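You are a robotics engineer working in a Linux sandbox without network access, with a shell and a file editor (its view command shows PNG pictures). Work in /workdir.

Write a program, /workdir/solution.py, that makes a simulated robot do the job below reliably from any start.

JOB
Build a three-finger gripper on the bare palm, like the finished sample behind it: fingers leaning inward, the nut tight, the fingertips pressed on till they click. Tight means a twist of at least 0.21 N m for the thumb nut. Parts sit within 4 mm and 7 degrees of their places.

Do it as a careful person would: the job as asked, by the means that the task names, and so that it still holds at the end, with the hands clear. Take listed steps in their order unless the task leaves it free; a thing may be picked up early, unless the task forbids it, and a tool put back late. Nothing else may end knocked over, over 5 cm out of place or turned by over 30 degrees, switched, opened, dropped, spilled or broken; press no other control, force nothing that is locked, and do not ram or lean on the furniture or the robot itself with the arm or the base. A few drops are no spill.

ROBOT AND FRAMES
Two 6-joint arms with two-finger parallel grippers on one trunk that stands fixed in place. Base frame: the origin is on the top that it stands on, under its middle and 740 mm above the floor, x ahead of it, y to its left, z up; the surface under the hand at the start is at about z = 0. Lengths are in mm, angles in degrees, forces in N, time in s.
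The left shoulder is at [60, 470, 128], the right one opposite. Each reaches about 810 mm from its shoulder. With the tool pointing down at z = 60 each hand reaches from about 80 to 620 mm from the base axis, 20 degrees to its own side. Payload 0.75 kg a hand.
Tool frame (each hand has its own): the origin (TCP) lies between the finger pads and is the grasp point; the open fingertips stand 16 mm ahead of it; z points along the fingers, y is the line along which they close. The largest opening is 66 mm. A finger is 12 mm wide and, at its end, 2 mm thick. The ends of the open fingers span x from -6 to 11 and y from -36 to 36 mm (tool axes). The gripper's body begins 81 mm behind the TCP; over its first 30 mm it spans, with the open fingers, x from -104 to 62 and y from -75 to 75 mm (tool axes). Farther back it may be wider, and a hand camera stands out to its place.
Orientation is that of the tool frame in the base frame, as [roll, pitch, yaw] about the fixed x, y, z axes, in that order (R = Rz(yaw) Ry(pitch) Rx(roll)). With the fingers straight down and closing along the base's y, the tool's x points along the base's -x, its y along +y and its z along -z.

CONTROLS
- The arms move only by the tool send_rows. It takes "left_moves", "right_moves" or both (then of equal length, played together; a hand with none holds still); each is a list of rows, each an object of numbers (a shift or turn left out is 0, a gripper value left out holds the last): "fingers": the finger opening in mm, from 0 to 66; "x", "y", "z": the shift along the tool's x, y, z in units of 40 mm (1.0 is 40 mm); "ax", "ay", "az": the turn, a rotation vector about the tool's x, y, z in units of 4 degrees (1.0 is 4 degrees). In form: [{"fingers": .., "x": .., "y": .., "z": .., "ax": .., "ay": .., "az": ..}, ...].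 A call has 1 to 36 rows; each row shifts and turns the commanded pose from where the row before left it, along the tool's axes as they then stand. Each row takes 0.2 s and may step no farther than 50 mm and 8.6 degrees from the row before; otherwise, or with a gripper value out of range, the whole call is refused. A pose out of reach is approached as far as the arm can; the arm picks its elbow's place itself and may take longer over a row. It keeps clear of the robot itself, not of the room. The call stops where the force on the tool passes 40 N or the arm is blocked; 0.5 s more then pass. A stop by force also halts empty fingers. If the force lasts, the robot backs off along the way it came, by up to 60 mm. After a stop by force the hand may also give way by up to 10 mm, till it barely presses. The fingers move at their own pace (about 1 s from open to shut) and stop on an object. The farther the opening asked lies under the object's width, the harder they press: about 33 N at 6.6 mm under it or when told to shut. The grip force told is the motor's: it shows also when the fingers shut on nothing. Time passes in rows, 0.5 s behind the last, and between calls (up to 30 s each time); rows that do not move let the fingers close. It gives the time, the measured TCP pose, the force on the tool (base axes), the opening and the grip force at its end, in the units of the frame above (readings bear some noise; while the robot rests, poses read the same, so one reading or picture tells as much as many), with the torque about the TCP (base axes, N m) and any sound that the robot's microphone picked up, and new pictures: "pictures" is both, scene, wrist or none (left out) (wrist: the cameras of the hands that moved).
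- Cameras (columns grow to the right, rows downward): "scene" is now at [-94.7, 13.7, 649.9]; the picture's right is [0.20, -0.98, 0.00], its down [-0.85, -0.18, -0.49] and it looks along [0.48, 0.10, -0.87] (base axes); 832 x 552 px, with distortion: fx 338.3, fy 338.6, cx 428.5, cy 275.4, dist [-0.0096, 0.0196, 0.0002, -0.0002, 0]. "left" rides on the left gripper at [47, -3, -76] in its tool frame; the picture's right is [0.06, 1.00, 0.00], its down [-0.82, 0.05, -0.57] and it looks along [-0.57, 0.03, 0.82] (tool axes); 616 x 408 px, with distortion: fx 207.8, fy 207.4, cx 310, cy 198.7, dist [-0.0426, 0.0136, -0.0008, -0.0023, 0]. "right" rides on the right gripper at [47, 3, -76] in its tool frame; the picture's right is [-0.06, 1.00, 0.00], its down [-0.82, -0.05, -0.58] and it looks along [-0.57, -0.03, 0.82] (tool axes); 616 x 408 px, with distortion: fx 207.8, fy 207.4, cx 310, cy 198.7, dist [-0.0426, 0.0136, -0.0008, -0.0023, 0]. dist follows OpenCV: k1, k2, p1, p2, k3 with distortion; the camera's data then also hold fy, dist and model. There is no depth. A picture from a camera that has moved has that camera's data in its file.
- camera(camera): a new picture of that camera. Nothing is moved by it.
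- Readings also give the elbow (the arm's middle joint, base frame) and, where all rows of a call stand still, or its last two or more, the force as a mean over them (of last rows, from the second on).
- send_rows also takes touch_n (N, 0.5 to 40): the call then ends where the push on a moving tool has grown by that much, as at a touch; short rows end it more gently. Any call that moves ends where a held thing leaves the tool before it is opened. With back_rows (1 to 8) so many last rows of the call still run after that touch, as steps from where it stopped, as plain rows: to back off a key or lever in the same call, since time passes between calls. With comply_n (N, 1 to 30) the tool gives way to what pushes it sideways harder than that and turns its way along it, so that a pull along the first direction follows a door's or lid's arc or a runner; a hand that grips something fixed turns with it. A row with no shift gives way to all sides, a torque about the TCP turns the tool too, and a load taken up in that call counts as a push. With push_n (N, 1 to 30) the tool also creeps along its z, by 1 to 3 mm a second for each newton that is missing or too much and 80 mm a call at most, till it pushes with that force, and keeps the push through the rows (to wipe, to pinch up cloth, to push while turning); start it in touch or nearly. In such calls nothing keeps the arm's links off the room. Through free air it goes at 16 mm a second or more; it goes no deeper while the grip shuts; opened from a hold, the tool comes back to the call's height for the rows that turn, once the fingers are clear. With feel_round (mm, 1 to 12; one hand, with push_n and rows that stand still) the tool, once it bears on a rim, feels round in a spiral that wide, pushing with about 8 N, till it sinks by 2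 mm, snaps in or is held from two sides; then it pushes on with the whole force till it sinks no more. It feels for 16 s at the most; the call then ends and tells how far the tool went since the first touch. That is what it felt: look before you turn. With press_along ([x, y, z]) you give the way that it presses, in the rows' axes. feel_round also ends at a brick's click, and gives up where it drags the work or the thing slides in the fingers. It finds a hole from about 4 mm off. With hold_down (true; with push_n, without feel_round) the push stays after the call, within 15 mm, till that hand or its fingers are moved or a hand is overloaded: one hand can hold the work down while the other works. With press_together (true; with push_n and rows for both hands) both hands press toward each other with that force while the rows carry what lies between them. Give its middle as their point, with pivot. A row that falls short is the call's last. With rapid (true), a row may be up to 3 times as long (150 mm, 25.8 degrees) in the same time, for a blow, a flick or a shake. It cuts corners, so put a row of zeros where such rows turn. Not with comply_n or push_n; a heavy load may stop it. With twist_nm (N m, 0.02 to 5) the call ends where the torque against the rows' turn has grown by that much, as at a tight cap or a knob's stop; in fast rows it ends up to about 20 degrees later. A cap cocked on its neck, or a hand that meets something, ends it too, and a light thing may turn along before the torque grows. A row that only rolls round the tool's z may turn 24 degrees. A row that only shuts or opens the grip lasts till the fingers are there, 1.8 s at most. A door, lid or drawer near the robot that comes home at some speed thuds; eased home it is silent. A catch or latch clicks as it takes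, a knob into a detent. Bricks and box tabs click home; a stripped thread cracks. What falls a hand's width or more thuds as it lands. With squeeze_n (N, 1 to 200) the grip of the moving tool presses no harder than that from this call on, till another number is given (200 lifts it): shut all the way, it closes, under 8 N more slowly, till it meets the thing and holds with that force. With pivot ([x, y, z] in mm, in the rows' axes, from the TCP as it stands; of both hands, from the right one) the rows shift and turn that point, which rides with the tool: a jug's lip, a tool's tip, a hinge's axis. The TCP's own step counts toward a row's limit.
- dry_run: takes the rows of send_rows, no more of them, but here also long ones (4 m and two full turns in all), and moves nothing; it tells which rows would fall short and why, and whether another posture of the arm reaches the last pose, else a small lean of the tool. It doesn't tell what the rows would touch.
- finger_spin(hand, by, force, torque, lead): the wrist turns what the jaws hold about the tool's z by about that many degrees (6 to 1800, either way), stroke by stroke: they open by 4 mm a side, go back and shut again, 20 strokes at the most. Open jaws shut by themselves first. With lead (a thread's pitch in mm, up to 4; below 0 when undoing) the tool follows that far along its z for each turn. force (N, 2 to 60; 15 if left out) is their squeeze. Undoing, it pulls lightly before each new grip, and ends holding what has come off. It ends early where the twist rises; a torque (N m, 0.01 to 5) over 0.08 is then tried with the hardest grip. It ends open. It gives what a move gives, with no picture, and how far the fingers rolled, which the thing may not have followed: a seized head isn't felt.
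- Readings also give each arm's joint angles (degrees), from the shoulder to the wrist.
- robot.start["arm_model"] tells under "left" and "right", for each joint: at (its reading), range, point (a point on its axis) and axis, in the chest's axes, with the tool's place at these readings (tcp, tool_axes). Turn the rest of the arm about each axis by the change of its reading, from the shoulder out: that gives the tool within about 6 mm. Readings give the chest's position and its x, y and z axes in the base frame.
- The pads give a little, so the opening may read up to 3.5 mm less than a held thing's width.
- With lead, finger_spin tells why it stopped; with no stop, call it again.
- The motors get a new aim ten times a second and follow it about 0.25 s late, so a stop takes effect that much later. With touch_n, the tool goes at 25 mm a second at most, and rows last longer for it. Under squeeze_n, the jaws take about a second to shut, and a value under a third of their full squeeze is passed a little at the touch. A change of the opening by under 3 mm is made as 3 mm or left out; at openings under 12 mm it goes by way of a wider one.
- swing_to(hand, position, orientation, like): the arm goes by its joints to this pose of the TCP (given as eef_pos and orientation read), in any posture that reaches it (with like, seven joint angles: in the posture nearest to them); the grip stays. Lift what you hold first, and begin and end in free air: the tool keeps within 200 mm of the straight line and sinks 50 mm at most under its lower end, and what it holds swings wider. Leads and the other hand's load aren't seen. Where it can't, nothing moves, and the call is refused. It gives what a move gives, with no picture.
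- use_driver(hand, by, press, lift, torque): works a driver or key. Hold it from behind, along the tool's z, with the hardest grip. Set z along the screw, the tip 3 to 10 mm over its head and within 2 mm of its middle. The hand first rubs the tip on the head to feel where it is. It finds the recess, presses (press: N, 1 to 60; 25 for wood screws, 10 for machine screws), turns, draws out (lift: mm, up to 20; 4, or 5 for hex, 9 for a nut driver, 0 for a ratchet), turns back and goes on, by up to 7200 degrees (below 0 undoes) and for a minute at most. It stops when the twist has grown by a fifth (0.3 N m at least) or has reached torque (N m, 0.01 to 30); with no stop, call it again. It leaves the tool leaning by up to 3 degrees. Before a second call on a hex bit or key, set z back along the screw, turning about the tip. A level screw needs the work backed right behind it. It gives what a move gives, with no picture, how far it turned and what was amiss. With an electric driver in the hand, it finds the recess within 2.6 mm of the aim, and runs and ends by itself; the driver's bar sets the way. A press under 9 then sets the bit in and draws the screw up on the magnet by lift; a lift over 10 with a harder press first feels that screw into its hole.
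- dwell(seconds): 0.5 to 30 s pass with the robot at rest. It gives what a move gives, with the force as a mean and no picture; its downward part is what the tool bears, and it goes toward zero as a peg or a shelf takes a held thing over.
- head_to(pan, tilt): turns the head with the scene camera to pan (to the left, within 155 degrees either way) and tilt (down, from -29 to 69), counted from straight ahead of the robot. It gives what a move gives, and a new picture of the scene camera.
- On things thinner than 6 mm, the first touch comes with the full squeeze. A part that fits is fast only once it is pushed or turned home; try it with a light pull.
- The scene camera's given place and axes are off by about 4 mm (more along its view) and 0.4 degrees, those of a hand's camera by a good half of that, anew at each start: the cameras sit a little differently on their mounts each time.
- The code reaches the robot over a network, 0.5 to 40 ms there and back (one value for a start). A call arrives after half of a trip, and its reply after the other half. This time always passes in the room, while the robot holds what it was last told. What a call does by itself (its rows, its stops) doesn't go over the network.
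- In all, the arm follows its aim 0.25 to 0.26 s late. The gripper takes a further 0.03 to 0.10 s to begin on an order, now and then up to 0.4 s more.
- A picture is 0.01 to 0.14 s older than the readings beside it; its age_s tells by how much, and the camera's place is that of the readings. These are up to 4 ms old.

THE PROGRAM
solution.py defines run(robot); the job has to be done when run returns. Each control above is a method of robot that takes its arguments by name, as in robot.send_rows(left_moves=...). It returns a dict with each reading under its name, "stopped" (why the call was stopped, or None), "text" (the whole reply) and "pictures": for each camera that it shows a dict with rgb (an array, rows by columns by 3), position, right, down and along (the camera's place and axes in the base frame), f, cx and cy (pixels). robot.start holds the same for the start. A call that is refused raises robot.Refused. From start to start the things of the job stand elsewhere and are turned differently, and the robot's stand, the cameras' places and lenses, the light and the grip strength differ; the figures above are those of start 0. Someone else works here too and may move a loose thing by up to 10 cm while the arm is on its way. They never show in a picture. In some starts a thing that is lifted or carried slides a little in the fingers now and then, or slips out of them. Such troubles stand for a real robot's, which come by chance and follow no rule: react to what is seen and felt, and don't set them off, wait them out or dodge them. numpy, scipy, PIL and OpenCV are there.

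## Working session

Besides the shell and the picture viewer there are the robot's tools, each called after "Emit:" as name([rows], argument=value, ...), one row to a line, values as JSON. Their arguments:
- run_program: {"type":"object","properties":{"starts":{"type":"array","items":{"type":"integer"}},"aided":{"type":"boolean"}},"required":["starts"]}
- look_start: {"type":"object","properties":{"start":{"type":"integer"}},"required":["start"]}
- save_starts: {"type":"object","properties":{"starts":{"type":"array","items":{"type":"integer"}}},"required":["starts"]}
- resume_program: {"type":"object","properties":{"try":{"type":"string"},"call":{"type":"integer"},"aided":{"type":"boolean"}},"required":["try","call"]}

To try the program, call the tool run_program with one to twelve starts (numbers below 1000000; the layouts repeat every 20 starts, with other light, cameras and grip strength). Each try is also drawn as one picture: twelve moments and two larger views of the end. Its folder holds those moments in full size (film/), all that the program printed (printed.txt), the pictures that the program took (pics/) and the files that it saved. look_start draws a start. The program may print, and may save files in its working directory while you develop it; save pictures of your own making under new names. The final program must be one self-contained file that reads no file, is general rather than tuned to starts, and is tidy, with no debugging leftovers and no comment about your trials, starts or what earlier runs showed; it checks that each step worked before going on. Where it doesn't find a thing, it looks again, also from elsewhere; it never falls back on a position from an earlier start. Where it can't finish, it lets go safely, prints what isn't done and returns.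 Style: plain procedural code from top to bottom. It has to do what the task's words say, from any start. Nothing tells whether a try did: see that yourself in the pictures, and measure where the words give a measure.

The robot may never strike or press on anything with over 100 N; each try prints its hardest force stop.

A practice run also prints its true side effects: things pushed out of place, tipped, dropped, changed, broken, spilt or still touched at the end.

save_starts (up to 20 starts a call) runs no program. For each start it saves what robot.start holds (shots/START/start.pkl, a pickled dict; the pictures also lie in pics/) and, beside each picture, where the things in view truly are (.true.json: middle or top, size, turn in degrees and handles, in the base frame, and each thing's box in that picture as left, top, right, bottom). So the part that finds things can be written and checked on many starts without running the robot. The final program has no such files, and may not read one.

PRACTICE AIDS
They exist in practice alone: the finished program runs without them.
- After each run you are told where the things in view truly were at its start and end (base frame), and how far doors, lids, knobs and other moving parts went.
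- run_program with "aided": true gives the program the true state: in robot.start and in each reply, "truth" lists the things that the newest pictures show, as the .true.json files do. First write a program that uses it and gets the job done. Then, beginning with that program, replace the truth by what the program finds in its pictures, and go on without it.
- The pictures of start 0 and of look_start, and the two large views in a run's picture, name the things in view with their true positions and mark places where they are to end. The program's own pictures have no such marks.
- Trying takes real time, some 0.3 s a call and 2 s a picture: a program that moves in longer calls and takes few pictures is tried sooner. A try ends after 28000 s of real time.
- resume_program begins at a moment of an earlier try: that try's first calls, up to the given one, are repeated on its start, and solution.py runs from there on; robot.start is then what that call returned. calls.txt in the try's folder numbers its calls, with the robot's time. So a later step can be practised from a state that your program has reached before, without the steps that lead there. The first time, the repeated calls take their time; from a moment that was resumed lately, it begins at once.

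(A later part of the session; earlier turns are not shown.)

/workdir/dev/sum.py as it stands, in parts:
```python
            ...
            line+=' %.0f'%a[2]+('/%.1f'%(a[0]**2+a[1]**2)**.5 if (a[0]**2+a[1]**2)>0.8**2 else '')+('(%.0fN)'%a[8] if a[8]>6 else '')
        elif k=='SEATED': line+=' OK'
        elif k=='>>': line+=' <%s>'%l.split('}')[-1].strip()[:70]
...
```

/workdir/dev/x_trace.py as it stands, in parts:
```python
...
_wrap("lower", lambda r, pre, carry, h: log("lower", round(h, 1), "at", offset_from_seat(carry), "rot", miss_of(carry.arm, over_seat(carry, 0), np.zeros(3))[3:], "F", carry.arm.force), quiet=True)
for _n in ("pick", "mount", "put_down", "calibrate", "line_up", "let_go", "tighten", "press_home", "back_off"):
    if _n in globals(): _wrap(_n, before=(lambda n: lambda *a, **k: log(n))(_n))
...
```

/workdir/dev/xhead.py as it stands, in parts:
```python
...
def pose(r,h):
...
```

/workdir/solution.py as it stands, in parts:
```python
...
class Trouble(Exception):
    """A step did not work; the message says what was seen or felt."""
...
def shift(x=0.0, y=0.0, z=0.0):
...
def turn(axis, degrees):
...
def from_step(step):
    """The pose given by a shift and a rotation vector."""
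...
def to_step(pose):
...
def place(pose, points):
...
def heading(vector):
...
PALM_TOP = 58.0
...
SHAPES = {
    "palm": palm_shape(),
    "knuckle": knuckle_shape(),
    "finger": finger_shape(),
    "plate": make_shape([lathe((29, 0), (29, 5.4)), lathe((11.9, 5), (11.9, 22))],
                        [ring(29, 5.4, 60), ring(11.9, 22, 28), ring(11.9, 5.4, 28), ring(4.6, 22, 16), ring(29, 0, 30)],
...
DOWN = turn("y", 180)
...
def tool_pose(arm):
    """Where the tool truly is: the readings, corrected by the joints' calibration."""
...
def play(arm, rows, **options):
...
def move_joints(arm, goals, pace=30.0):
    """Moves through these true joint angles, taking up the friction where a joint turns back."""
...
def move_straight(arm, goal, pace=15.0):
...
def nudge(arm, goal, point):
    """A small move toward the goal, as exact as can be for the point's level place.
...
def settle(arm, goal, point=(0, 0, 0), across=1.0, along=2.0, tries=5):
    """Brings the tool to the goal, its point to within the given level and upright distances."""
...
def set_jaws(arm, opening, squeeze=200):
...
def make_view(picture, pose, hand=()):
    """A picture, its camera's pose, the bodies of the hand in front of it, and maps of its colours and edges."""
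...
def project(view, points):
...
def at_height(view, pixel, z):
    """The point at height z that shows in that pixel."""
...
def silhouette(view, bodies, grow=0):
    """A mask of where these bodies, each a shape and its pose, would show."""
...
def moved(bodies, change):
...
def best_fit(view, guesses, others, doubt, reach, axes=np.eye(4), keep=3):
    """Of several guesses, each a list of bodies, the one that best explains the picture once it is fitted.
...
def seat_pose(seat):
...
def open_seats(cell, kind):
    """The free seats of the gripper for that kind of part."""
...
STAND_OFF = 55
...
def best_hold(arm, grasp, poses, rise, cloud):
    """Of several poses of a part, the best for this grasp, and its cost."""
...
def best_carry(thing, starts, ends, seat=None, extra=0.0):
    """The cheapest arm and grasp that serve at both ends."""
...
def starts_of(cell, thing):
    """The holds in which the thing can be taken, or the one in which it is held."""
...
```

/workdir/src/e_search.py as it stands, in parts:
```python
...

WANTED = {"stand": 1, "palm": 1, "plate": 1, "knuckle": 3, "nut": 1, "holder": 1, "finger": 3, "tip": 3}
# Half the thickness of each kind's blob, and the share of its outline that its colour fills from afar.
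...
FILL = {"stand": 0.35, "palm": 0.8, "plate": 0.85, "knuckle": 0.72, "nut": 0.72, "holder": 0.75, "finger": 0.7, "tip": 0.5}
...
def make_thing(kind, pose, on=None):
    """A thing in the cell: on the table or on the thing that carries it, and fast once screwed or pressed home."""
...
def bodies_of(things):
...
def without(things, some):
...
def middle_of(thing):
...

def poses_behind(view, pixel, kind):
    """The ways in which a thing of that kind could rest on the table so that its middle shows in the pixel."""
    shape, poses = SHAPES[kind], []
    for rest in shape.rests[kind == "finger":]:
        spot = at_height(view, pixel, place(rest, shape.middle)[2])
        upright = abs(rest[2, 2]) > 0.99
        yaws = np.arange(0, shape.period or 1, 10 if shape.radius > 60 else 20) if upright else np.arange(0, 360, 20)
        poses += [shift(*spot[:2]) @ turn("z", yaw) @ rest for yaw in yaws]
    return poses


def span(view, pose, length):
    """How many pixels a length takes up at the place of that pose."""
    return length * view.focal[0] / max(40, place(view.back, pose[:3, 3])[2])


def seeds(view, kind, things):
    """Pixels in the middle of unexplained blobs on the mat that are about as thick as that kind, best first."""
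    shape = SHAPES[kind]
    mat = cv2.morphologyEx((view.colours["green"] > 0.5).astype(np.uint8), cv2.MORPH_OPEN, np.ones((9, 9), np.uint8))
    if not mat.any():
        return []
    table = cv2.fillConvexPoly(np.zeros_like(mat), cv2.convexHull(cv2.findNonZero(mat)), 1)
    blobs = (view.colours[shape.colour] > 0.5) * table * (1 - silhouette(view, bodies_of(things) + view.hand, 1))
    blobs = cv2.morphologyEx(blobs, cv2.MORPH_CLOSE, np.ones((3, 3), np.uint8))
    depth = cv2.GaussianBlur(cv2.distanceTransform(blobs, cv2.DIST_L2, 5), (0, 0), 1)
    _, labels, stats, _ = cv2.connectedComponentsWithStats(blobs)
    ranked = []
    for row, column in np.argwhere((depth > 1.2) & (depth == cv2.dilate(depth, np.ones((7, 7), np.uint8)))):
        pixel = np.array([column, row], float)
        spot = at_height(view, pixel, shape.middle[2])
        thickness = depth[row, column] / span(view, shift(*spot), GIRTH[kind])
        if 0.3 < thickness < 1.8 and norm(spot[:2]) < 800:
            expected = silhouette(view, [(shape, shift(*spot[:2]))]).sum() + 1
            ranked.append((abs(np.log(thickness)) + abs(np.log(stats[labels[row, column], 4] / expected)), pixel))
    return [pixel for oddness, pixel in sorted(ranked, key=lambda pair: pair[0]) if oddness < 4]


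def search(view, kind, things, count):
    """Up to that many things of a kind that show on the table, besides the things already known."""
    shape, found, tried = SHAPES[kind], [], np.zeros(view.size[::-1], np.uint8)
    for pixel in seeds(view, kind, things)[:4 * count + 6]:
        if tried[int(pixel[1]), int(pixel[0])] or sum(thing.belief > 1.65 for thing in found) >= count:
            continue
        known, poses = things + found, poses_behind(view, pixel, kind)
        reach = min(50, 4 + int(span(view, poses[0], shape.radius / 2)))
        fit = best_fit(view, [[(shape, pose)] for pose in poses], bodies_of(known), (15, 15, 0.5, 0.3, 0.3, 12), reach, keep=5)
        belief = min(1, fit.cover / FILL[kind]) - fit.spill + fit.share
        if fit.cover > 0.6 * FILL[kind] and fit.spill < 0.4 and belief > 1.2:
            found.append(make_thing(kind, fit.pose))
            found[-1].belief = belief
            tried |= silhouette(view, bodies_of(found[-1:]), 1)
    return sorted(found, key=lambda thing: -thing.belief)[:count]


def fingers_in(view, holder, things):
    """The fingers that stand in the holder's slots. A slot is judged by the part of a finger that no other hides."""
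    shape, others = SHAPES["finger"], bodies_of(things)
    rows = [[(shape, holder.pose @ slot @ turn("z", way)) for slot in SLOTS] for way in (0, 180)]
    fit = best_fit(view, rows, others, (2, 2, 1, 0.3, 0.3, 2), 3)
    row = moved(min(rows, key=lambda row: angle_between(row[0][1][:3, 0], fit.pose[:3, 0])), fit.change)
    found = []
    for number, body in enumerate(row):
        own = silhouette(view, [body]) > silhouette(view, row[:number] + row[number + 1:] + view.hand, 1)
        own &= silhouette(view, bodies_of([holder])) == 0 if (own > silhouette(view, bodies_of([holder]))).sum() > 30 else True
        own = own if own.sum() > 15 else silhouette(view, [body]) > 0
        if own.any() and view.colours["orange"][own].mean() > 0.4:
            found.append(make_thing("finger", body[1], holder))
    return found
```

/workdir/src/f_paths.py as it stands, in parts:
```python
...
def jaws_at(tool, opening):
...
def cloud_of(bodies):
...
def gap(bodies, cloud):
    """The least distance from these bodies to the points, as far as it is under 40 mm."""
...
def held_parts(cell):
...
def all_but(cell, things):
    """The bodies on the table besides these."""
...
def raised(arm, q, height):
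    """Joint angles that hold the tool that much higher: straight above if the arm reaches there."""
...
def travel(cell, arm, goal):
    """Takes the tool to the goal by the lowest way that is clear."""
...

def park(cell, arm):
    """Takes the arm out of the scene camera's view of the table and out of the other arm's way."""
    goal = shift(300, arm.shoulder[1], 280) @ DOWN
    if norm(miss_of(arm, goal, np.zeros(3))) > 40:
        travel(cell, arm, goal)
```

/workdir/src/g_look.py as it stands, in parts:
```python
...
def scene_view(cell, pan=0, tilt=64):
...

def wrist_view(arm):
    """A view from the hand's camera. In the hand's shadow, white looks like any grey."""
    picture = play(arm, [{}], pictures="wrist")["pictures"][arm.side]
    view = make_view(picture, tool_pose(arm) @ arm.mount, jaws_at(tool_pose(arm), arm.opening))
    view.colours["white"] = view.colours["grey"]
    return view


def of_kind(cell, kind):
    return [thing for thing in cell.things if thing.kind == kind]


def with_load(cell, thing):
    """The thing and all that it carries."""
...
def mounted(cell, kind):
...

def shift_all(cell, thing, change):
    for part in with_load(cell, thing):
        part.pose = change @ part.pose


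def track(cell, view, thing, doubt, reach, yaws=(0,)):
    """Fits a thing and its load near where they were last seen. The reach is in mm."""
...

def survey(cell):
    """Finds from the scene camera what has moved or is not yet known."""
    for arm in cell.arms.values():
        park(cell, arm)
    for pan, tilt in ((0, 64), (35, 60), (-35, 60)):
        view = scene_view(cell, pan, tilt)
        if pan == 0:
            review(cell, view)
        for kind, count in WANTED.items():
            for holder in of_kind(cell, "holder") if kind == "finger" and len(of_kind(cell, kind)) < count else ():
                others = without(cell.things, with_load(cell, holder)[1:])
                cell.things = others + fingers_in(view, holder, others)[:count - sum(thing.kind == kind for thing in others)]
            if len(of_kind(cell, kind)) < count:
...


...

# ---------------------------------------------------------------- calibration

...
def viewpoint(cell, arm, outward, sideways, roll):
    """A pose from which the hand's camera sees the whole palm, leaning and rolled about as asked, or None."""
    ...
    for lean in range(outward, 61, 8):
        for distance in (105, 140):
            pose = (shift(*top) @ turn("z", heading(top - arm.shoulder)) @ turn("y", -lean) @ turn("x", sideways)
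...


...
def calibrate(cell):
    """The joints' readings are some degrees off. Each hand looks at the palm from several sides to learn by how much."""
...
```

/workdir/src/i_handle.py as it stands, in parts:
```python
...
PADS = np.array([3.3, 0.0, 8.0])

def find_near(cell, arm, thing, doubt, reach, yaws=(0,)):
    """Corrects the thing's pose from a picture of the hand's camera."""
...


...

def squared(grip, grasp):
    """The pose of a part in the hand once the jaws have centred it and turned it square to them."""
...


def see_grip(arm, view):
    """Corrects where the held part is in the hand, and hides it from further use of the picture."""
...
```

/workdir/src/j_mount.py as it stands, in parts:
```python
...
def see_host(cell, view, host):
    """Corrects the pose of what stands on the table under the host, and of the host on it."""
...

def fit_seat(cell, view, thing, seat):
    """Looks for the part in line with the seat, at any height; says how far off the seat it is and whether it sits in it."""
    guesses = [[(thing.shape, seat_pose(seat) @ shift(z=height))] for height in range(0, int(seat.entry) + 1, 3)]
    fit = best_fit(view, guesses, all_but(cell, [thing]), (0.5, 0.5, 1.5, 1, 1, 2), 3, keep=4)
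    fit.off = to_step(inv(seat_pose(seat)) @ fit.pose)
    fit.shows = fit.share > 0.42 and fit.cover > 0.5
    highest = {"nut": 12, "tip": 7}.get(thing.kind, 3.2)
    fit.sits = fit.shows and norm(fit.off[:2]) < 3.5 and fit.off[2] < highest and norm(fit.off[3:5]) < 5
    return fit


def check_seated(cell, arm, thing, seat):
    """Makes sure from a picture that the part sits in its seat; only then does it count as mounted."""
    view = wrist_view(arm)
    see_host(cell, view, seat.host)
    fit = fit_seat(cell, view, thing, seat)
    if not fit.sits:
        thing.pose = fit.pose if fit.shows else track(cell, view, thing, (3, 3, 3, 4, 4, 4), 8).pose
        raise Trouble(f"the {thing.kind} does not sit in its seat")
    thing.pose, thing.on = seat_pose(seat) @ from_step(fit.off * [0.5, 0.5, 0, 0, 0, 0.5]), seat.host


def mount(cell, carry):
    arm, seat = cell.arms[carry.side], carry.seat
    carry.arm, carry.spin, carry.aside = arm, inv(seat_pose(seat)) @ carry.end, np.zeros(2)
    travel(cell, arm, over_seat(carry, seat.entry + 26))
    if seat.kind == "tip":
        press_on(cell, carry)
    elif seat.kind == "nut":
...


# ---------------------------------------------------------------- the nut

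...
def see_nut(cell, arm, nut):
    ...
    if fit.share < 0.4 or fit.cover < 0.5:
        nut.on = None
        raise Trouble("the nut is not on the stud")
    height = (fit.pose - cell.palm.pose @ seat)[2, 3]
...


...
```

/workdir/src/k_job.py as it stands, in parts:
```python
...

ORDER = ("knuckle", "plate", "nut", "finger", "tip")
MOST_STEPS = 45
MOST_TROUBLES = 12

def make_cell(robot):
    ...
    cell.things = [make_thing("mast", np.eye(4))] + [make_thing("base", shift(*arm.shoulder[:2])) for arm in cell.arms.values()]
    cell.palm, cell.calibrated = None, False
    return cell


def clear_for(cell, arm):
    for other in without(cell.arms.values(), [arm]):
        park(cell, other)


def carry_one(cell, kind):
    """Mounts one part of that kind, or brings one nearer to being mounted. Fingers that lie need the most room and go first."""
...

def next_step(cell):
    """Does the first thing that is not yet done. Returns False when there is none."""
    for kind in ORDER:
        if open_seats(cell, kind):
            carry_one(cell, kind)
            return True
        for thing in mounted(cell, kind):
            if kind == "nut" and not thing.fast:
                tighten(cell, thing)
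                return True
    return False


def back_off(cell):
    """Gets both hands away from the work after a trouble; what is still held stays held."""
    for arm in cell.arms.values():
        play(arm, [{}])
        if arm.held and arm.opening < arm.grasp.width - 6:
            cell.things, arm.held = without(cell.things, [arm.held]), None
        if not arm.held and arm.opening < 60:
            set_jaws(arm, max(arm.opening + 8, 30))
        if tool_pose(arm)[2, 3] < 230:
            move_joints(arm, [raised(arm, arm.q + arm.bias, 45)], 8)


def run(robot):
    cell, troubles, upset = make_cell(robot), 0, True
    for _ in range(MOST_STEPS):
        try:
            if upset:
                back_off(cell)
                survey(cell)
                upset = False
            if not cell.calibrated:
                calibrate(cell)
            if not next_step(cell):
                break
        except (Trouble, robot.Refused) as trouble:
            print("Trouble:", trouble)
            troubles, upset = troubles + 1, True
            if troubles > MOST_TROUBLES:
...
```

```bash
cd /workdir; cat > dev/ed.py <<'E'
def sub(f,a,b,n=1):
    f='/workdir/'+f; s=open(f).read(); assert s.count(a)>=1,(f,a); open(f,'w').write(s.replace(a,b) if n==0 else s.replace(a,b,n))
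def between(f,a,b,new):
    f='/workdir/'+f; s=open(f).read(); i=s.index(a); j=s.index(b,i) if b else len(s); open(f,'w').write(s[:i]+new+s[j:])
E
PYTHONPATH=dev python3 - <<'E'
from ed import *
# search on any level
between('src/e_search.py','def poses_behind','def span','''def poses_behind(view, pixel, kind, level=0.0):
    """The ways in which a thing of that kind could rest at that level so that its middle shows in the pixel."""
    shape, poses = SHAPES[kind], []
    rests = shape.rests[kind == "finger":]
    if level:
        rests = rests + [turn("z", way) @ turn("y", 22) @ turn("z", -way) @ shape.rests[0] for way in range(0, 360, 60)]
    for rest in rests:
        spot = at_height(view, pixel, level + place(rest, shape.middle)[2]) - place(rest, shape.middle)
        upright = abs(rest[2, 2]) > 0.99
        yaws = np.arange(0, shape.period or 1, 10 if shape.radius > 60 else 20) if upright else np.arange(0, 360, 20)
        poses += [shift(*spot) @ turn("z", yaw) @ rest for yaw in yaws]
    return poses


''')
sub('src/e_search.py','def seeds(view, kind, things):','def seeds(view, kind, things, level):')
sub('src/e_search.py','spot = at_height(view, pixel, shape.middle[2])','spot = at_height(view, pixel, level + shape.middle[2])')
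sub('src/e_search.py','shift(*spot[:2]))]).sum() + 1','shift(*spot[:2], level))]).sum() + 1')
between('src/e_search.py','def search','def fingers_in','''def fit_blob(view, pixel, kind, things, level=0.0):
    """The pose of a thing of that kind that best explains the blob at the pixel. Off the table it may lie askew."""
    shape, poses = SHAPES[kind], poses_behind(view, pixel, kind, level)
    reach = min(50, 4 + int(span(view, poses[0], shape.radius / 2)))
    doubt = (15, 15, 8, 8, 8, 12) if level else (15, 15, 0.5, 0.3, 0.3, 12)
    fit = best_fit(view, [[(shape, pose)] for pose in poses], bodies_of(things), doubt, reach, keep=8 if level else 5)
    fit.belief = min(1, fit.cover / FILL[kind]) - fit.spill + fit.share
    return fit


def search(view, kind, things, count, level=0.0):
    """Up to that many things of a kind that show at that level, besides the things already known."""
    found, tried = [], np.zeros(view.size[::-1], np.uint8)
    for pixel in seeds(view, kind, things, level)[:4 * count + 6]:
        if tried[int(pixel[1]), int(pixel[0])] or sum(belief > 1.65 for belief, _ in found) >= count:
            continue
        known = things + [thing for _, thing in found]
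        fit = fit_blob(view, pixel, kind, known, level)
        thing = make_thing(kind, fit.pose)
        apart = gap(bodies_of(known), middle_of(thing)[None]) > 0
        if apart and fit.cover > 0.6 * FILL[kind] and fit.spill < 0.4 and fit.belief > 1.2:
            found.append((fit.belief, thing))
            tried |= silhouette(view, bodies_of([thing]), 1)
    return [thing for _, thing in sorted(found, key=lambda pair: -pair[0])[:count]]


''')
# looking
between('src/g_look.py','def wrist_view','def of_kind','''def wrist_view(arm, close=True):
    """A view from the hand's camera. Close by, in the hand's shadow, white looks like any grey."""
    picture = play(arm, [{}], pictures="wrist")["pictures"][arm.side]
    view = make_view(picture, tool_pose(arm) @ arm.mount, jaws_at(tool_pose(arm), arm.opening))
    if close:
        view.colours["white"] = view.colours["grey"]
    return view


''')
between('src/g_look.py','def shift_all','def shift_all','''def missing(cell, kind):
    return WANTED[kind] - len(of_kind(cell, kind))


def forget(cell, thing):
    cell.things = without(cell.things, with_load(cell, thing))


''')
between('src/g_look.py','def survey','# ---------------------------------------------------------------- calibration','''def find_missing(cell, view):
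    for kind in WANTED:
        for holder in of_kind(cell, "holder") if kind == "finger" and missing(cell, kind) else ():
            cell.things = without(cell.things, with_load(cell, holder)[1:])
            cell.things += fingers_in(view, holder, cell.things)[:missing(cell, kind)]
        if missing(cell, kind):
            refuted = [make_thing(kind, pose) for pose in cell.refuted[kind]
                       if sum(norm((pose - other)[:2, 3]) < 15 for other in cell.refuted[kind]) > 1]
            found = search(view, kind, cell.things + refuted, missing(cell, kind))
            cell.things += found + [make_thing("sample", stand.pose, stand) for stand in found if kind == "stand"]


def survey(cell):
    """Finds from the scene camera what has moved or is not yet known."""
    for arm in cell.arms.values():
        park(cell, arm)
    for pan, tilt in ((0, 64), (35, 60), (-35, 60)):
        view = scene_view(cell, pan, tilt)
        if pan == 0:
            review(cell, view)
        find_missing(cell, view)
        if not any(missing(cell, kind) for kind in WANTED):
            break
    if not of_kind(cell, "palm"):
        raise Trouble("the palm is not in sight")
    cell.palm = of_kind(cell, "palm")[0]


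def review(cell, view):
    """Follows the palm, and forgets the loose things that no longer show where they were."""
    for palm in of_kind(cell, "palm"):
        fit = track(cell, view, palm, (20, 20, 0.5, 0.3, 0.3, 8), 120, range(-50, 51, 10))
        if fit.share > 0.4 and (norm((fit.pose - palm.pose)[:2, 3]) > 6 or abs(to_step(fit.change)[5]) > 6):
            shift_all(cell, palm, fit.change)
    for thing in without(cell.things, held_parts(cell)):
        if thing.on is None and thing.kind in WANTED and thing.kind not in ("palm", "stand"):
            fit = track(cell, view, thing, (5, 5, 0.5, 0.3, 0.3, 3), 12)
            if fit.cover < 0.75 * FILL[thing.kind] or fit.share < 0.35 or not on_table(thing):
                forget(cell, thing)


def look_around(cell):
    """Looks with the hands' cameras for parts that are hidden from the scene camera."""
    for arm in cell.arms.values():
        for x, share in ((300, 0.2), (420, 0.45), (140, 0.4), (300, 0.8)):
            if not arm.held and any(missing(cell, kind) for kind in ORDER):
                spot = np.array([x, share * arm.shoulder[1], 270])
                travel(cell, arm, shift(*spot) @ turn("z", heading(spot - arm.shoulder)) @ turn("y", -15) @ DOWN)
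                find_missing(cell, wrist_view(arm, close=False))
        park(cell, arm)


''')
sub('src/e_search.py','def poses_behind','''def on_table(thing):
    return place(thing.pose, thing.shape.corners)[:, 2].min() < 4


def poses_behind''')
sub('src/e_search.py','WANTED = {','ORDER = ("knuckle", "plate", "nut", "finger", "tip")\nWANTED = {')
sub('src/k_job.py','ORDER = ("knuckle", "plate", "nut", "finger", "tip")\n','')
sub('src/g_look.py','for distance in (105, 140):','for distance in (105, 140, 180, 220):')
# picking
between('src/i_handle.py','def find_near','def squared','''def find_near(cell, view, thing, doubt, reach, yaws=(0,)):
    """Corrects the thing's pose from a picture of the hand's camera. Returns the share of its edges that agrees."""
    fit = track(cell, view, thing, doubt, reach, yaws)
    if fit.share < 0.45 or on_table(thing) and fit.cover < 0.5 * FILL[thing.kind]:
        cell.refuted[thing.kind].append(thing.pose)
        forget(cell, thing)
        raise Trouble(f"the {thing.kind} is not where it was seen")
    shift_all(cell, thing, fit.change)
    return fit.share


def first_look(cell, arm, thing):
    """Finds a part from near by. One that may have fallen over is tried in all the ways that it can lie."""
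    view, upright = wrist_view(arm), thing.pose[2, 2] > 0.95
    yaws = (0,) if upright and not thing.shape.period else (-20, -10, 0, 10, 20)
    if thing.on and thing.on.kind == "holder":
        find_near(cell, view, thing.on, (12, 12, 3, 1, 1, 4), 22)
        find_near(cell, view, thing, (2, 2, 1, 2, 2, 3), 3)
    elif not on_table(thing):
        find_near(cell, view, thing, (4, 4, 3, 3, 3, 4), 10)
    else:
        fit = track(cell, view, thing, (12, 12, 0.2, 0.7, 0.7, 8), 25, yaws)
        if not upright or fit.share < 0.6:
            other = fit_blob(view, project(view, place(fit.pose, thing.shape.middle)), thing.kind, without(cell.things, [thing]))
            fit = other if other.share > fit.share + 0.05 * upright else fit
        thing.pose = fit.pose
        find_near(cell, view, thing, (2, 2, 0.2, 0.3, 0.3, 2), 1)


def pick(cell, carry):
    arm, thing, grasp = cell.arms[carry.side], carry.thing, carry.grasp
    thing.pose = carry.start
    set_jaws(arm, grasp.width + 20)
    travel(cell, arm, thing.pose @ grasp.pose @ shift(z=-STAND_OFF))
    first_look(cell, arm, thing)
    if (norm(to_step(inv(carry.start) @ thing.pose)[3:]) > 30
            or best_hold(arm, grasp, [thing.pose], 35, cloud_of(all_but(cell, [thing]))).pose is None):
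        raise Trouble(f"the {thing.kind} lies otherwise than it seemed from afar")
    move_straight(arm, thing.pose @ grasp.pose @ shift(z=-26))
    find_near(cell, wrist_view(arm), thing, (2, 2, 0.3, 0.7, 0.7, 2), 5)
    move_straight(arm, thing.pose @ grasp.pose @ shift(z=-11))
    nudge(arm, thing.pose @ grasp.pose @ shift(z=-5), PADS)
    nudge(arm, thing.pose @ grasp.pose, PADS)
    settle(arm, thing.pose @ grasp.pose, PADS, along=2.5, tries=2)
    tool = tool_pose(arm)
    set_jaws(arm, 0)
    if not grasp.width - 6 < arm.opening < grasp.width + 3:
        opening = arm.opening
        set_jaws(arm, grasp.width + 20)
        move_straight(arm, tool @ shift(z=-STAND_OFF))
        raise Trouble(f"the jaws shut to {opening:.0f} mm on the {thing.kind}")
    arm.held, arm.grasp, arm.grip, thing.on = thing, grasp, squared(inv(tool) @ thing.pose, grasp), None
    move_straight(arm, shift(z=35) @ tool, 6)
    see_grip(arm, wrist_view(arm))


''')
between('src/j_mount.py','def fit_seat','def mount','''def fit_seat(cell, view, thing, seat):
    """Looks for the part in line with the seat, at any height; says whether it shows there and whether it sits in it."""
    guesses = [[(thing.shape, seat_pose(seat) @ shift(z=height))] for height in range(0, int(seat.entry) + 1, 3)]
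    fit = best_fit(view, guesses, all_but(cell, [thing]), (0.5, 0.5, 1.5, 1, 1, 2), 3, keep=4)
    fit.off = to_step(inv(seat_pose(seat)) @ fit.pose)
    inside = silhouette(view, [(thing.shape, fit.pose)]) > silhouette(view, view.hand, 1)
    fit.cover = view.colours[thing.shape.colour][inside].sum() / (inside.sum() + 30)
    fit.shows = fit.share > 0.42 and fit.cover > 0.35 and norm(fit.off[:2]) < 4
    fit.sits = fit.shows and (thing.kind in ("nut", "tip") or fit.off[2] < 4.5 and norm(fit.off[3:5]) < 5)
    return fit


def take_as_seated(thing, seat, fit):
    thing.pose, thing.on = seat_pose(seat) @ from_step(fit.off * [0.5, 0.5, 0, 0, 0, 0.5]), seat.host


def check_seated(cell, arm, thing, seat):
    """Makes sure from a picture that the part sits in its seat; only then does it count as mounted."""
    view = wrist_view(arm)
    see_host(cell, view, seat.host)
    fit = fit_seat(cell, view, thing, seat)
    if not fit.sits:
        forget(cell, thing)
        raise Trouble(f"the {thing.kind} does not sit in its seat")
    take_as_seated(thing, seat, fit)


''')
between('src/j_mount.py','# ---------------------------------------------------------------- the nut','PITCH =','''def press_home(cell, tip):
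    """Pushes with shut jaws on a tip that sits on its peg but has not clicked."""
    here = starts_of(cell, tip)
    carry = best_carry(tip, here, here)
    if carry.cost == np.inf:
        raise Trouble("no hand reaches the tip")
    arm, end = cell.arms[carry.side], np.array([3.3, 0, 16.5])

    def over_tip(height):
        goal = carry.start @ carry.grasp.pose
        return shift(*place(tip.pose, (0, 0, 27 + height)) - place(goal, end)) @ goal

    clear_for(cell, arm)
    set_jaws(arm, 30)
    travel(cell, arm, over_tip(40))
    see_host(cell, wrist_view(arm), tip.on)
    set_jaws(arm, 0)
    move_straight(arm, over_tip(26))
    move_straight(arm, over_tip(16))
    arm.clicked = False
    for _ in range(16):
        height = (tool_pose(arm) - over_tip(0))[2, 3]
        tip.fast = arm.clicked or arm.force[2] > 28
        if tip.fast or height < -8:
            break
        nudge(arm, over_tip(height - 4), end)
    move_straight(arm, over_tip(40), 8)
    if not tip.fast:
        forget(cell, tip)
        raise Trouble("the tip is not on its peg")


# ---------------------------------------------------------------- the nut

''')
sub('src/j_mount.py','''        nut.on = None
''','''        forget(cell, nut)
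''')
between('src/k_job.py','def clear_for','def carry_one','')
sub('src/f_paths.py','def park','def park')
open('/workdir/src/f_paths.py','a').write('''

def clear_for(cell, arm):
    for other in without(cell.arms.values(), [arm]):
        park(cell, other)
''')
sub('src/k_job.py','    cell.palm, cell.calibrated = None, False\n','    cell.palm, cell.calibrated, cell.refuted = None, False, {kind: [] for kind in WANTED}\n')
between('src/k_job.py','def next_step',None,'''def next_step(cell):
    """Does the first thing that is not yet done. Returns False when there is none."""
    for kind in ORDER:
        for thing in mounted(cell, kind):
            if kind in ("nut", "tip") and not thing.fast and not held_parts(cell):
                (tighten if kind == "nut" else press_home)(cell, thing)
                return True
        if open_seats(cell, kind):
            carry_one(cell, kind)
            return True
    return False


def inspect(cell):
    """Looks the gripper over with a hand's camera: what sits in its seats, what is gone, what lies loose on the palm."""
    arm = min(cell.arms.values(), key=lambda arm: norm(arm.shoulder - cell.palm.pose[:3, 3]) + 1000 * bool(arm.held))
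    clear_for(cell, arm)
    set_jaws(arm, 66)
    views = []
    for outward, sideways, roll in ((10, 0, 0), (-10, 0, -90), (0, 0, 110)):
        goal = viewpoint(cell, arm, outward, sideways, roll)
        if goal is not None:
            travel(cell, arm, goal)
            views.append(wrist_view(arm))
            see_host(cell, views[-1], cell.palm)
            views[-1].palm = cell.palm.pose
    for view in views:
        change = cell.palm.pose @ inv(view.palm)
        view.pose, view.back, view.hand = change @ view.pose, view.back @ inv(change), moved(view.hand, change)
    for kind in ORDER if views else ():
        for thing in mounted(cell, kind):
            seat = Record(host=thing.on, offset=inv(thing.on.pose) @ thing.pose, entry=12)
            bare = len(with_load(cell, thing)) == 1 and not (kind in ("knuckle", "plate") and mounted(cell, "nut"))
            if bare and not (kind == "nut" and thing.fast) and not any(fit_seat(cell, view, thing, seat).sits for view in views):
                forget(cell, thing)
        for seat in open_seats(cell, kind) if missing(cell, kind) else ():
            thing = make_thing(kind, None)
            fit = max((fit_seat(cell, view, thing, seat) for view in views), key=lambda fit: fit.shows + fit.share)
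            if fit.shows and fit.share > 0.55 and missing(cell, kind):
                cell.things.append(thing)
                thing.pose = fit.pose
                if fit.sits:
                    take_as_seated(thing, seat, fit)
        for view in views if kind != "plate" else ():
            found = search(view, kind, without(cell.things, [cell.palm]), missing(cell, kind), PALM_TOP) if missing(cell, kind) else []
            cell.things += [thing for thing in found if norm((middle_of(thing) - middle_of(cell.palm))[:2]) < 75]
    park(cell, arm)


def back_off(cell):
    """Gets both hands away from the work; what is still held stays held."""
    for arm in cell.arms.values():
        play(arm, [{}])
        if arm.held and arm.opening < arm.grasp.width - 6:
            forget(cell, arm.held)
            arm.held = None
        if not arm.held and arm.opening < 60:
            set_jaws(arm, max(arm.opening + 8, 30))
        if tool_pose(arm)[2, 3] < 230:
            move_joints(arm, [raised(arm, arm.q + arm.bias, 45)], 8)


def take_stock(cell):
    """Finds out where everything is, at the start and after a trouble."""
    back_off(cell)
    survey(cell)
    if not cell.calibrated:
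        calibrate(cell)
    if any(missing(cell, kind) for kind in ORDER):
        inspect(cell)
        look_around(cell)


def run(robot):
    cell, troubles, upset = make_cell(robot), 0, True
    for _ in range(MOST_STEPS):
        try:
            if upset:
                take_stock(cell)
                upset = False
            if not next_step(cell):
                inspect(cell)
                if not next_step(cell):
                    break
        except (Trouble, robot.Refused) as trouble:
            print("Trouble:", trouble)
            troubles, upset = troubles + 1, True
            if troubles > MOST_TROUBLES:
                break
    for arm in cell.arms.values():
        park(cell, arm)
''')
sub('src/k_job.py','MOST_TROUBLES = 12','MOST_TROUBLES = 6')
sub('dev/x_trace.py','"back_off"','"back_off", "inspect", "look_around"')
sub('dev/sum.py',"        elif k=='SEATED'","        elif k in('inspect','look_around','press_home'): line+=' [%s %s]'%(w[0],k)\n        elif k=='SEATED'")
E
dev/mk.sh dev/x_trace.py; dev/core.sh; cd dev; export OMP_NUM_THREADS=1 OPENBLAS_NUM_THREADS=1; python3 t_scene.py 0 6 7 14 2>&1 | cut -c1-200; python3 - <<'E'
import ast,builtins
t=ast.parse(open('/workdir/solution.py').read())
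names={n.id for n in ast.walk(t) if isinstance(n,ast.Name) and isinstance(n.ctx,ast.Store)}|{n.name for n in ast.walk(t) if isinstance(n,(ast.FunctionDef,ast.ClassDef))}|{a.arg for n in ast.walk(t) if isinstance(n,ast.arguments) for a in n.args+[x for x in (n.vararg,n.kwarg) if x]}|{(a.asname or a.name) for n in ast.walk(t) if isinstance(n,(ast.Import,ast.ImportFrom)) for a in n.names}|set(dir(builtins))|{n.name for n in ast.walk(t) if isinstance(n,ast.ExceptHandler)}
print('undefined',{n.id for n in ast.walk(t) if isinstance(n,ast.Name)}-names)
E
```

```text
1803 solution.py
../shots/0/pics/000_scene.png 2.3s 
../shots/6/pics/000_scene.png 2.8s finger !!55/-0/90
../shots/7/pics/000_scene.png 2.4s 
../shots/14/pics/000_scene.png 2.3s 
undefined set()
```

Emit:
run_program(starts=[116,118,119])

```text
start 116: the program crashed; ended at 687 s after 429 calls; force stops 0; side effects: none; picture: runs/018_start116/film.png
truly, at the start (base frame, mm): gripper palm middle [333.0, -5.0, 48.0], turned -103.0 degrees; clamp plate middle [438.0, 190.0, 11.0], turned 42.0 degrees; knuckle middle [430.0, 287.0, 19.0], turned -157.0 degrees; gripper finger middle [391.0, -148.0, 55.0], turned -62.0 degrees; knuckle middle [497.0, 362.0, 19.0], turned 39.0 degrees; gripper finger middle [417.0, -196.0, 55.0], turned -62.0 degrees; knuckle middle [321.0, 258.0, 19.0], turned -164.0 degrees; gripper finger middle [443.0, -245.0, 55.0], turned -62.0 degrees; thumb nut middle [261.0, 151.0, 8.0], turned 144.0 degrees; rubber fingertip middle [222.0, -161.0, 14.0], turned -55.0 degrees; rubber fingertip middle [303.0, -190.0, 14.0], turned -61.0 degrees; rubber fingertip middle [225.0, -280.0, 14.0], turned -112.0 degrees; finger holder middle [419.0, -199.0, 12.0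], turned -62.0 degrees
truly, at the end (base frame, mm): gripper palm middle [375.0, -3.0, 48.0], turned 102.0 degrees; clamp plate middle [375.0, -3.0, 69.0], turned -142.0 degrees; knuckle middle [403.0, -32.0, 65.0], turned -47.0 degrees; gripper finger middle [391.0, -148.0, 55.0], turned -62.0 degrees; knuckle middle [336.0, -11.0, 65.0], turned -167.0 degrees; gripper finger middle [417.0, -196.0, 55.0], turned -62.0 degrees; knuckle middle [387.0, 36.0, 65.0], turned 72.0 degrees; gripper finger middle [443.0, -245.0, 55.0], turned -62.0 degrees; thumb nut middle [375.0, -3.0, 87.0], turned 176.0 degrees; rubber fingertip middle [222.0, -161.0, 14.0], turned -55.0 degrees; rubber fingertip middle [303.0, -190.0, 14.0], turned -61.0 degrees; rubber fingertip middle [225.0, -280.0, 14.0], turned -112.0 degrees; finger holder middle [419.0, -199.0, 12.0], turned -62.0 degrees
Trouble: the right arm stopped short: stopped in row 15 (right hand): the held thing left the tool; the commanded pose is now the measured one
Trouble: the right arm stopped short: stopped in row 8 (right hand): the held thing left the tool; the commanded pose is now the measured one
Trouble: the left arm stopped short: stopped in row 9 (left hand): the held thing left the tool; the commanded pose is now the measured one
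Trouble: the left arm stopped short: stopped in row 8 (left hand): the held thing left the tool; the commanded pose is now the measured one
Trouble: the left arm stopped short: stopped in row 10 (left hand): the held thing left the tool; the commanded pose is now the measured one
Trouble: the right arm stopped short: stopped in row 7 (right hand): the held thing left the tool; the commanded pose is now the measured one
Trouble: the right arm stopped short: stopped in row 6 (right hand): the held thing left the tool; the commanded pose is now the measured one
Traceback (most recent call last):
  File "solution.py", line 1802, in run
    try: _run(Spy(robot))
         ~~~~^^^^^^^^^^^^
  File "solution.py", line 1682, in run
    park(cell, arm)
    ~~~~^^^^^^^^^^^
  File "solution.py", line 823, in park
    travel(cell, arm, goal)
    ~~~~~~^^^^^^^^^^^^^^^^^
  File "solution.py", line 1734, in g
    r = f(*a, **k)
  File "solution.py", line 816, in travel
    move_joints(arm, ways[int(np.argmax(margins))])
    ~~~~~~~~~~~^^^^^^^^^^^^^^^^^^^^^^^^^^^^^^^^^^^^
  File "solution.py", line 310, in move_joints
    send(arm, aims)
    ~~~~^^^^^^^^^^^
  File "solution.py", line 1734, in g
    r = f(*a, **k)
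  File "solution.py", line 294, in send
    play(arm, [row_to(arm, aim) for aim in aims[first:first + 36]])
    ~~~~^^^^^^^^^^^^^^^^^^^^^^^^^^^^^^^^^^^^^^^^^^^^^^^^^^^^^^^^^^^
  File "solution.py", line 280, in play
    raise Trouble(f"the {arm.side} arm stopped short: {reply['stopped'] or 'out of reach'}")
<run_path>.Trouble: the right arm stopped short: stopped in row 3 (right hand): the held thing left the tool; the commanded pose is now the measured one

start 118: the program ran to its end; ended at 233 s after 123 calls; force stops 0; side effects: none; picture: runs/018_start118/film.png
truly, at the start (base frame, mm): gripper palm middle [296.0, 60.0, 48.0], turned -80.0 degrees; clamp plate middle [343.0, 275.0, 11.0], turned 115.0 degrees; knuckle middle [117.0, 217.0, 19.0], turned 175.0 degrees; gripper finger middle [399.0, -83.0, 55.0], turned -88.0 degrees; knuckle middle [301.0, 361.0, 19.0], turned -38.0 degrees; gripper finger middle [400.0, -138.0, 55.0], turned -88.0 degrees; knuckle middle [161.0, 61.0, 19.0], turned 71.0 degrees; gripper finger middle [402.0, -193.0, 55.0], turned -88.0 degrees; thumb nut middle [379.0, 421.0, 8.0], turned -52.0 degrees; rubber fingertip middle [319.0, -72.0, 14.0], turned -124.0 degrees; rubber fingertip middle [328.0, -177.0, 14.0], turned -109.0 degrees; rubber fingertip middle [273.0, -63.0, 14.0], turned -62.0 degrees; finger holder middle [400.0, -142.0, 12.0], turned -88.0 degrees
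truly, at the end (base frame, mm): gripper palm middle [374.0, 59.0, 48.0], turned -80.0 degrees; clamp plate middle [343.0, 275.0, 11.0], turned 115.0 degrees; knuckle middle [117.0, 217.0, 19.0], turned 175.0 degrees; gripper finger middle [399.0, -83.0, 55.0], turned -88.0 degrees; knuckle middle [301.0, 361.0, 19.0], turned -38.0 degrees; gripper finger middle [400.0, -138.0, 55.0], turned -88.0 degrees; knuckle middle [349.0, 90.0, 65.0], turned 130.0 degrees; gripper finger middle [402.0, -193.0, 55.0], turned -88.0 degrees; thumb nut middle [379.0, 421.0, 8.0], turned -52.0 degrees; rubber fingertip middle [319.0, -72.0, 14.0], turned -124.0 degrees; rubber fingertip middle [328.0, -177.0, 14.0], turned -109.0 degrees; rubber fingertip middle [273.0, -63.0, 14.0], turned -62.0 degrees; safety goggles middle [640.0, -440.0, 37.0], turned -77.0 degrees; finger holder middle [400.0, -142.0, 12.0], turned -88.0 degrees
Trouble: the palm is not where it was seen
Trouble: the knuckle is not where it was seen
Trouble: the knuckle is not where it was seen
Trouble: the knuckle is not where it was seen
Trouble: the knuckle is not where it was seen
Trouble: the knuckle is not where it was seen
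Trouble: the knuckle is not where it was seen

start 119: the program ran to its end; ended at 601 s after 378 calls; force stops 0; side effects: none; picture: runs/018_start119/film.png
truly, at the start (base frame, mm): gripper palm middle [357.0, 111.0, 48.0], turned -87.0 degrees; clamp plate middle [351.0, 313.0, 11.0], turned 38.0 degrees; knuckle middle [127.0, 258.0, 19.0], turned 140.0 degrees; gripper finger middle [349.0, -76.0, 55.0], turned -62.0 degrees; knuckle middle [445.0, 268.0, 19.0], turned -67.0 degrees; gripper finger middle [375.0, -125.0, 55.0], turned -62.0 degrees; knuckle middle [217.0, 116.0, 19.0], turned 95.0 degrees; gripper finger middle [400.0, -174.0, 55.0], turned -62.0 degrees; thumb nut middle [278.0, 414.0, 8.0], turned -7.0 degrees; rubber fingertip middle [209.0, -33.0, 14.0], turned -72.0 degrees; rubber fingertip middle [192.0, -118.0, 14.0], turned -42.0 degrees; rubber fingertip middle [276.0, -213.0, 14.0], turned -105.0 degrees; finger holder middle [376.0, -128.0, 12.0], turned -62.0 degrees
truly, at the end (base frame, mm): gripper palm middle [409.0, 81.0, 48.0], turned 166.0 degrees; clamp plate middle [408.0, 81.0, 69.0], turned -123.0 degrees; knuckle middle [380.0, 108.0, 65.0], turned 136.0 degrees; gripper finger middle [349.0, -76.0, 55.0], turned -62.0 degrees; knuckle middle [399.0, 42.0, 65.0], turned -104.0 degrees; gripper finger middle [375.0, -125.0, 55.0], turned -62.0 degrees; knuckle middle [447.0, 92.0, 65.0], turned 16.0 degrees; gripper finger middle [400.0, -174.0, 55.0], turned -62.0 degrees; thumb nut middle [409.0, 81.0, 87.0], turned -177.0 degrees; rubber fingertip middle [209.0, -33.0, 14.0], turned -72.0 degrees; rubber fingertip middle [192.0, -118.0, 14.0], turned -42.0 degrees; rubber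 fingertip middle [276.0, -213.0, 14.0], turned -105.0 degrees; safety goggles middle [640.0, -440.0, 37.0], turned -77.0 degrees; finger holder middle [376.0, -128.0, 12.0], turned -62.0 degrees
Trouble: the plate is not where it was seen
Trouble: the nut lies otherwise than it seemed from afar
Trouble: the left arm stopped short: stopped in row 2 (left hand): the held thing left the tool; the commanded pose is now the measured one
Trouble: the left arm stopped short: stopped in row 10 (left hand): the held thing left the tool; the commanded pose is now the measured one
Trouble: the left arm stopped short: stopped in row 8 (left hand): the held thing left the tool; the commanded pose is now the measured one
Trouble: the left arm stopped short: stopped in row 8 (left hand): the held thing left the tool; the commanded pose is now the measured one
Trouble: the left arm stopped short: stopped in row 10 (left hand): the held thing left the tool; the commanded pose is now the measured one
```

```bash
cd /workdir && ls runs | tail -8 && wc -l src/*.py && python3 dev/sum.py runs/018_* 2>&1 | cut -c1-220 | head -120
```

```text
017_start110
017_start111
017_start112
017_start113
017_start115
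018_start116
018_start118
018_start119
   64 src/a_base.py
  144 src/b_shapes.py
  172 src/c_arm.py
  236 src/d_vision.py
  114 src/e_search.py
   98 src/f_paths.py
  180 src/g_look.py
   28 src/g_seats.py
  160 src/h_grasps.py
  102 src/i_handle.py
  262 src/j_mount.py
  122 src/k_job.py
 1682 total
== runs/018_start116
29 knuckle l p0  | 24/0.9 19 15/1.1 15 11 6 1 1(8N) OK
56 knuckle l p-15  | 22 15/0.9 16 14/1.3 13/1.0 12/0.8 11 11 6 1 1/0.8(8N) OK
86 knuckle l p-15  | 21/1.0 16 10 6 1 2 1 1 1(10N) OK
115 plate l p15  | 48/1.3 47/1.3 41/0.8 40 35 32 21 12 5 1(6N) OK
146 nut l p15  | 22/1.5 22 15/1.6 10 OK h8.59 ~0.07 ~0.05 ~0.07 ~0.08 ~0.08 ~0.03 ~0.06 ~0.01 ~0.05 ~0.01 ~0.09 ~0.05 ~0.05 ~0.02 ~0.05 ~0.05 ~0.04 ~0.04 ~0.04 ~0.08 ~0.06 T0.08 h8.1 ~0.04 ~0.04 ~0.04 h5.45 ~0.04 ~0.03 ~
429 END real 658s clock 687.1
== runs/018_start118
 !!8 calibrate : the palm is not where it was seen
37 knuckle l p0  | 25 18 16 13 9 3 1 1(10N) OK
66 knuckle l p0  !!69 pick : the knuckle is not where it was seen
75 knuckle l p0  !!78 pick : the knuckle is not where it was seen
86 knuckle l p0  !!89 pick : the knuckle is not where it was seen
97 knuckle l p0  !!100 pick : the knuckle is not where it was seen
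108 knuckle l p0  !!111 pick : the knuckle is not where it was seen
119 knuckle l p0  !!122 pick : the knuckle is not where it was seen
123 END real 185s clock 233.3
== runs/018_start119
29 knuckle l p0  | 22 14 9/1.0(8N) 8 2 -2(17N) OK
56 knuckle l p0  | 24 18/1.3 14/1.6 11 9 5 -0 OK
82 knuckle l p0  | 24/0.9 17 14/1.0 11 2/0.8 1(10N) OK
107 plate l p0  !!110 pick : the plate is not where it was seen
116 plate l p0  | 49 45/1.0 39/1.1 39 36/0.9 31 24 17 12 5 1(11N) OK
148 nut l p0  !!151 pick : the nut lies otherwise than it seemed from afar
157 nut l p0  | 28 24/0.8 18 12 OK h7.32 ~0.08 ~0.03 ~0.03 ~0.02 ~0.00 ~0.04 ~0.07 ~0.03 ~0.09 ~0.01 ~0.03 ~0.04 ~0.02 ~0.07 ~0.03 ~0.07 ~0.04 ~0.03 ~0.04 ~0.02 ~0.04 T0.03 h6.39 ~0.06 ~0.03 ~0.02 h3.34 ~0.07 ~0.07 ~0.06
378 END real 586s clock 601.0
```

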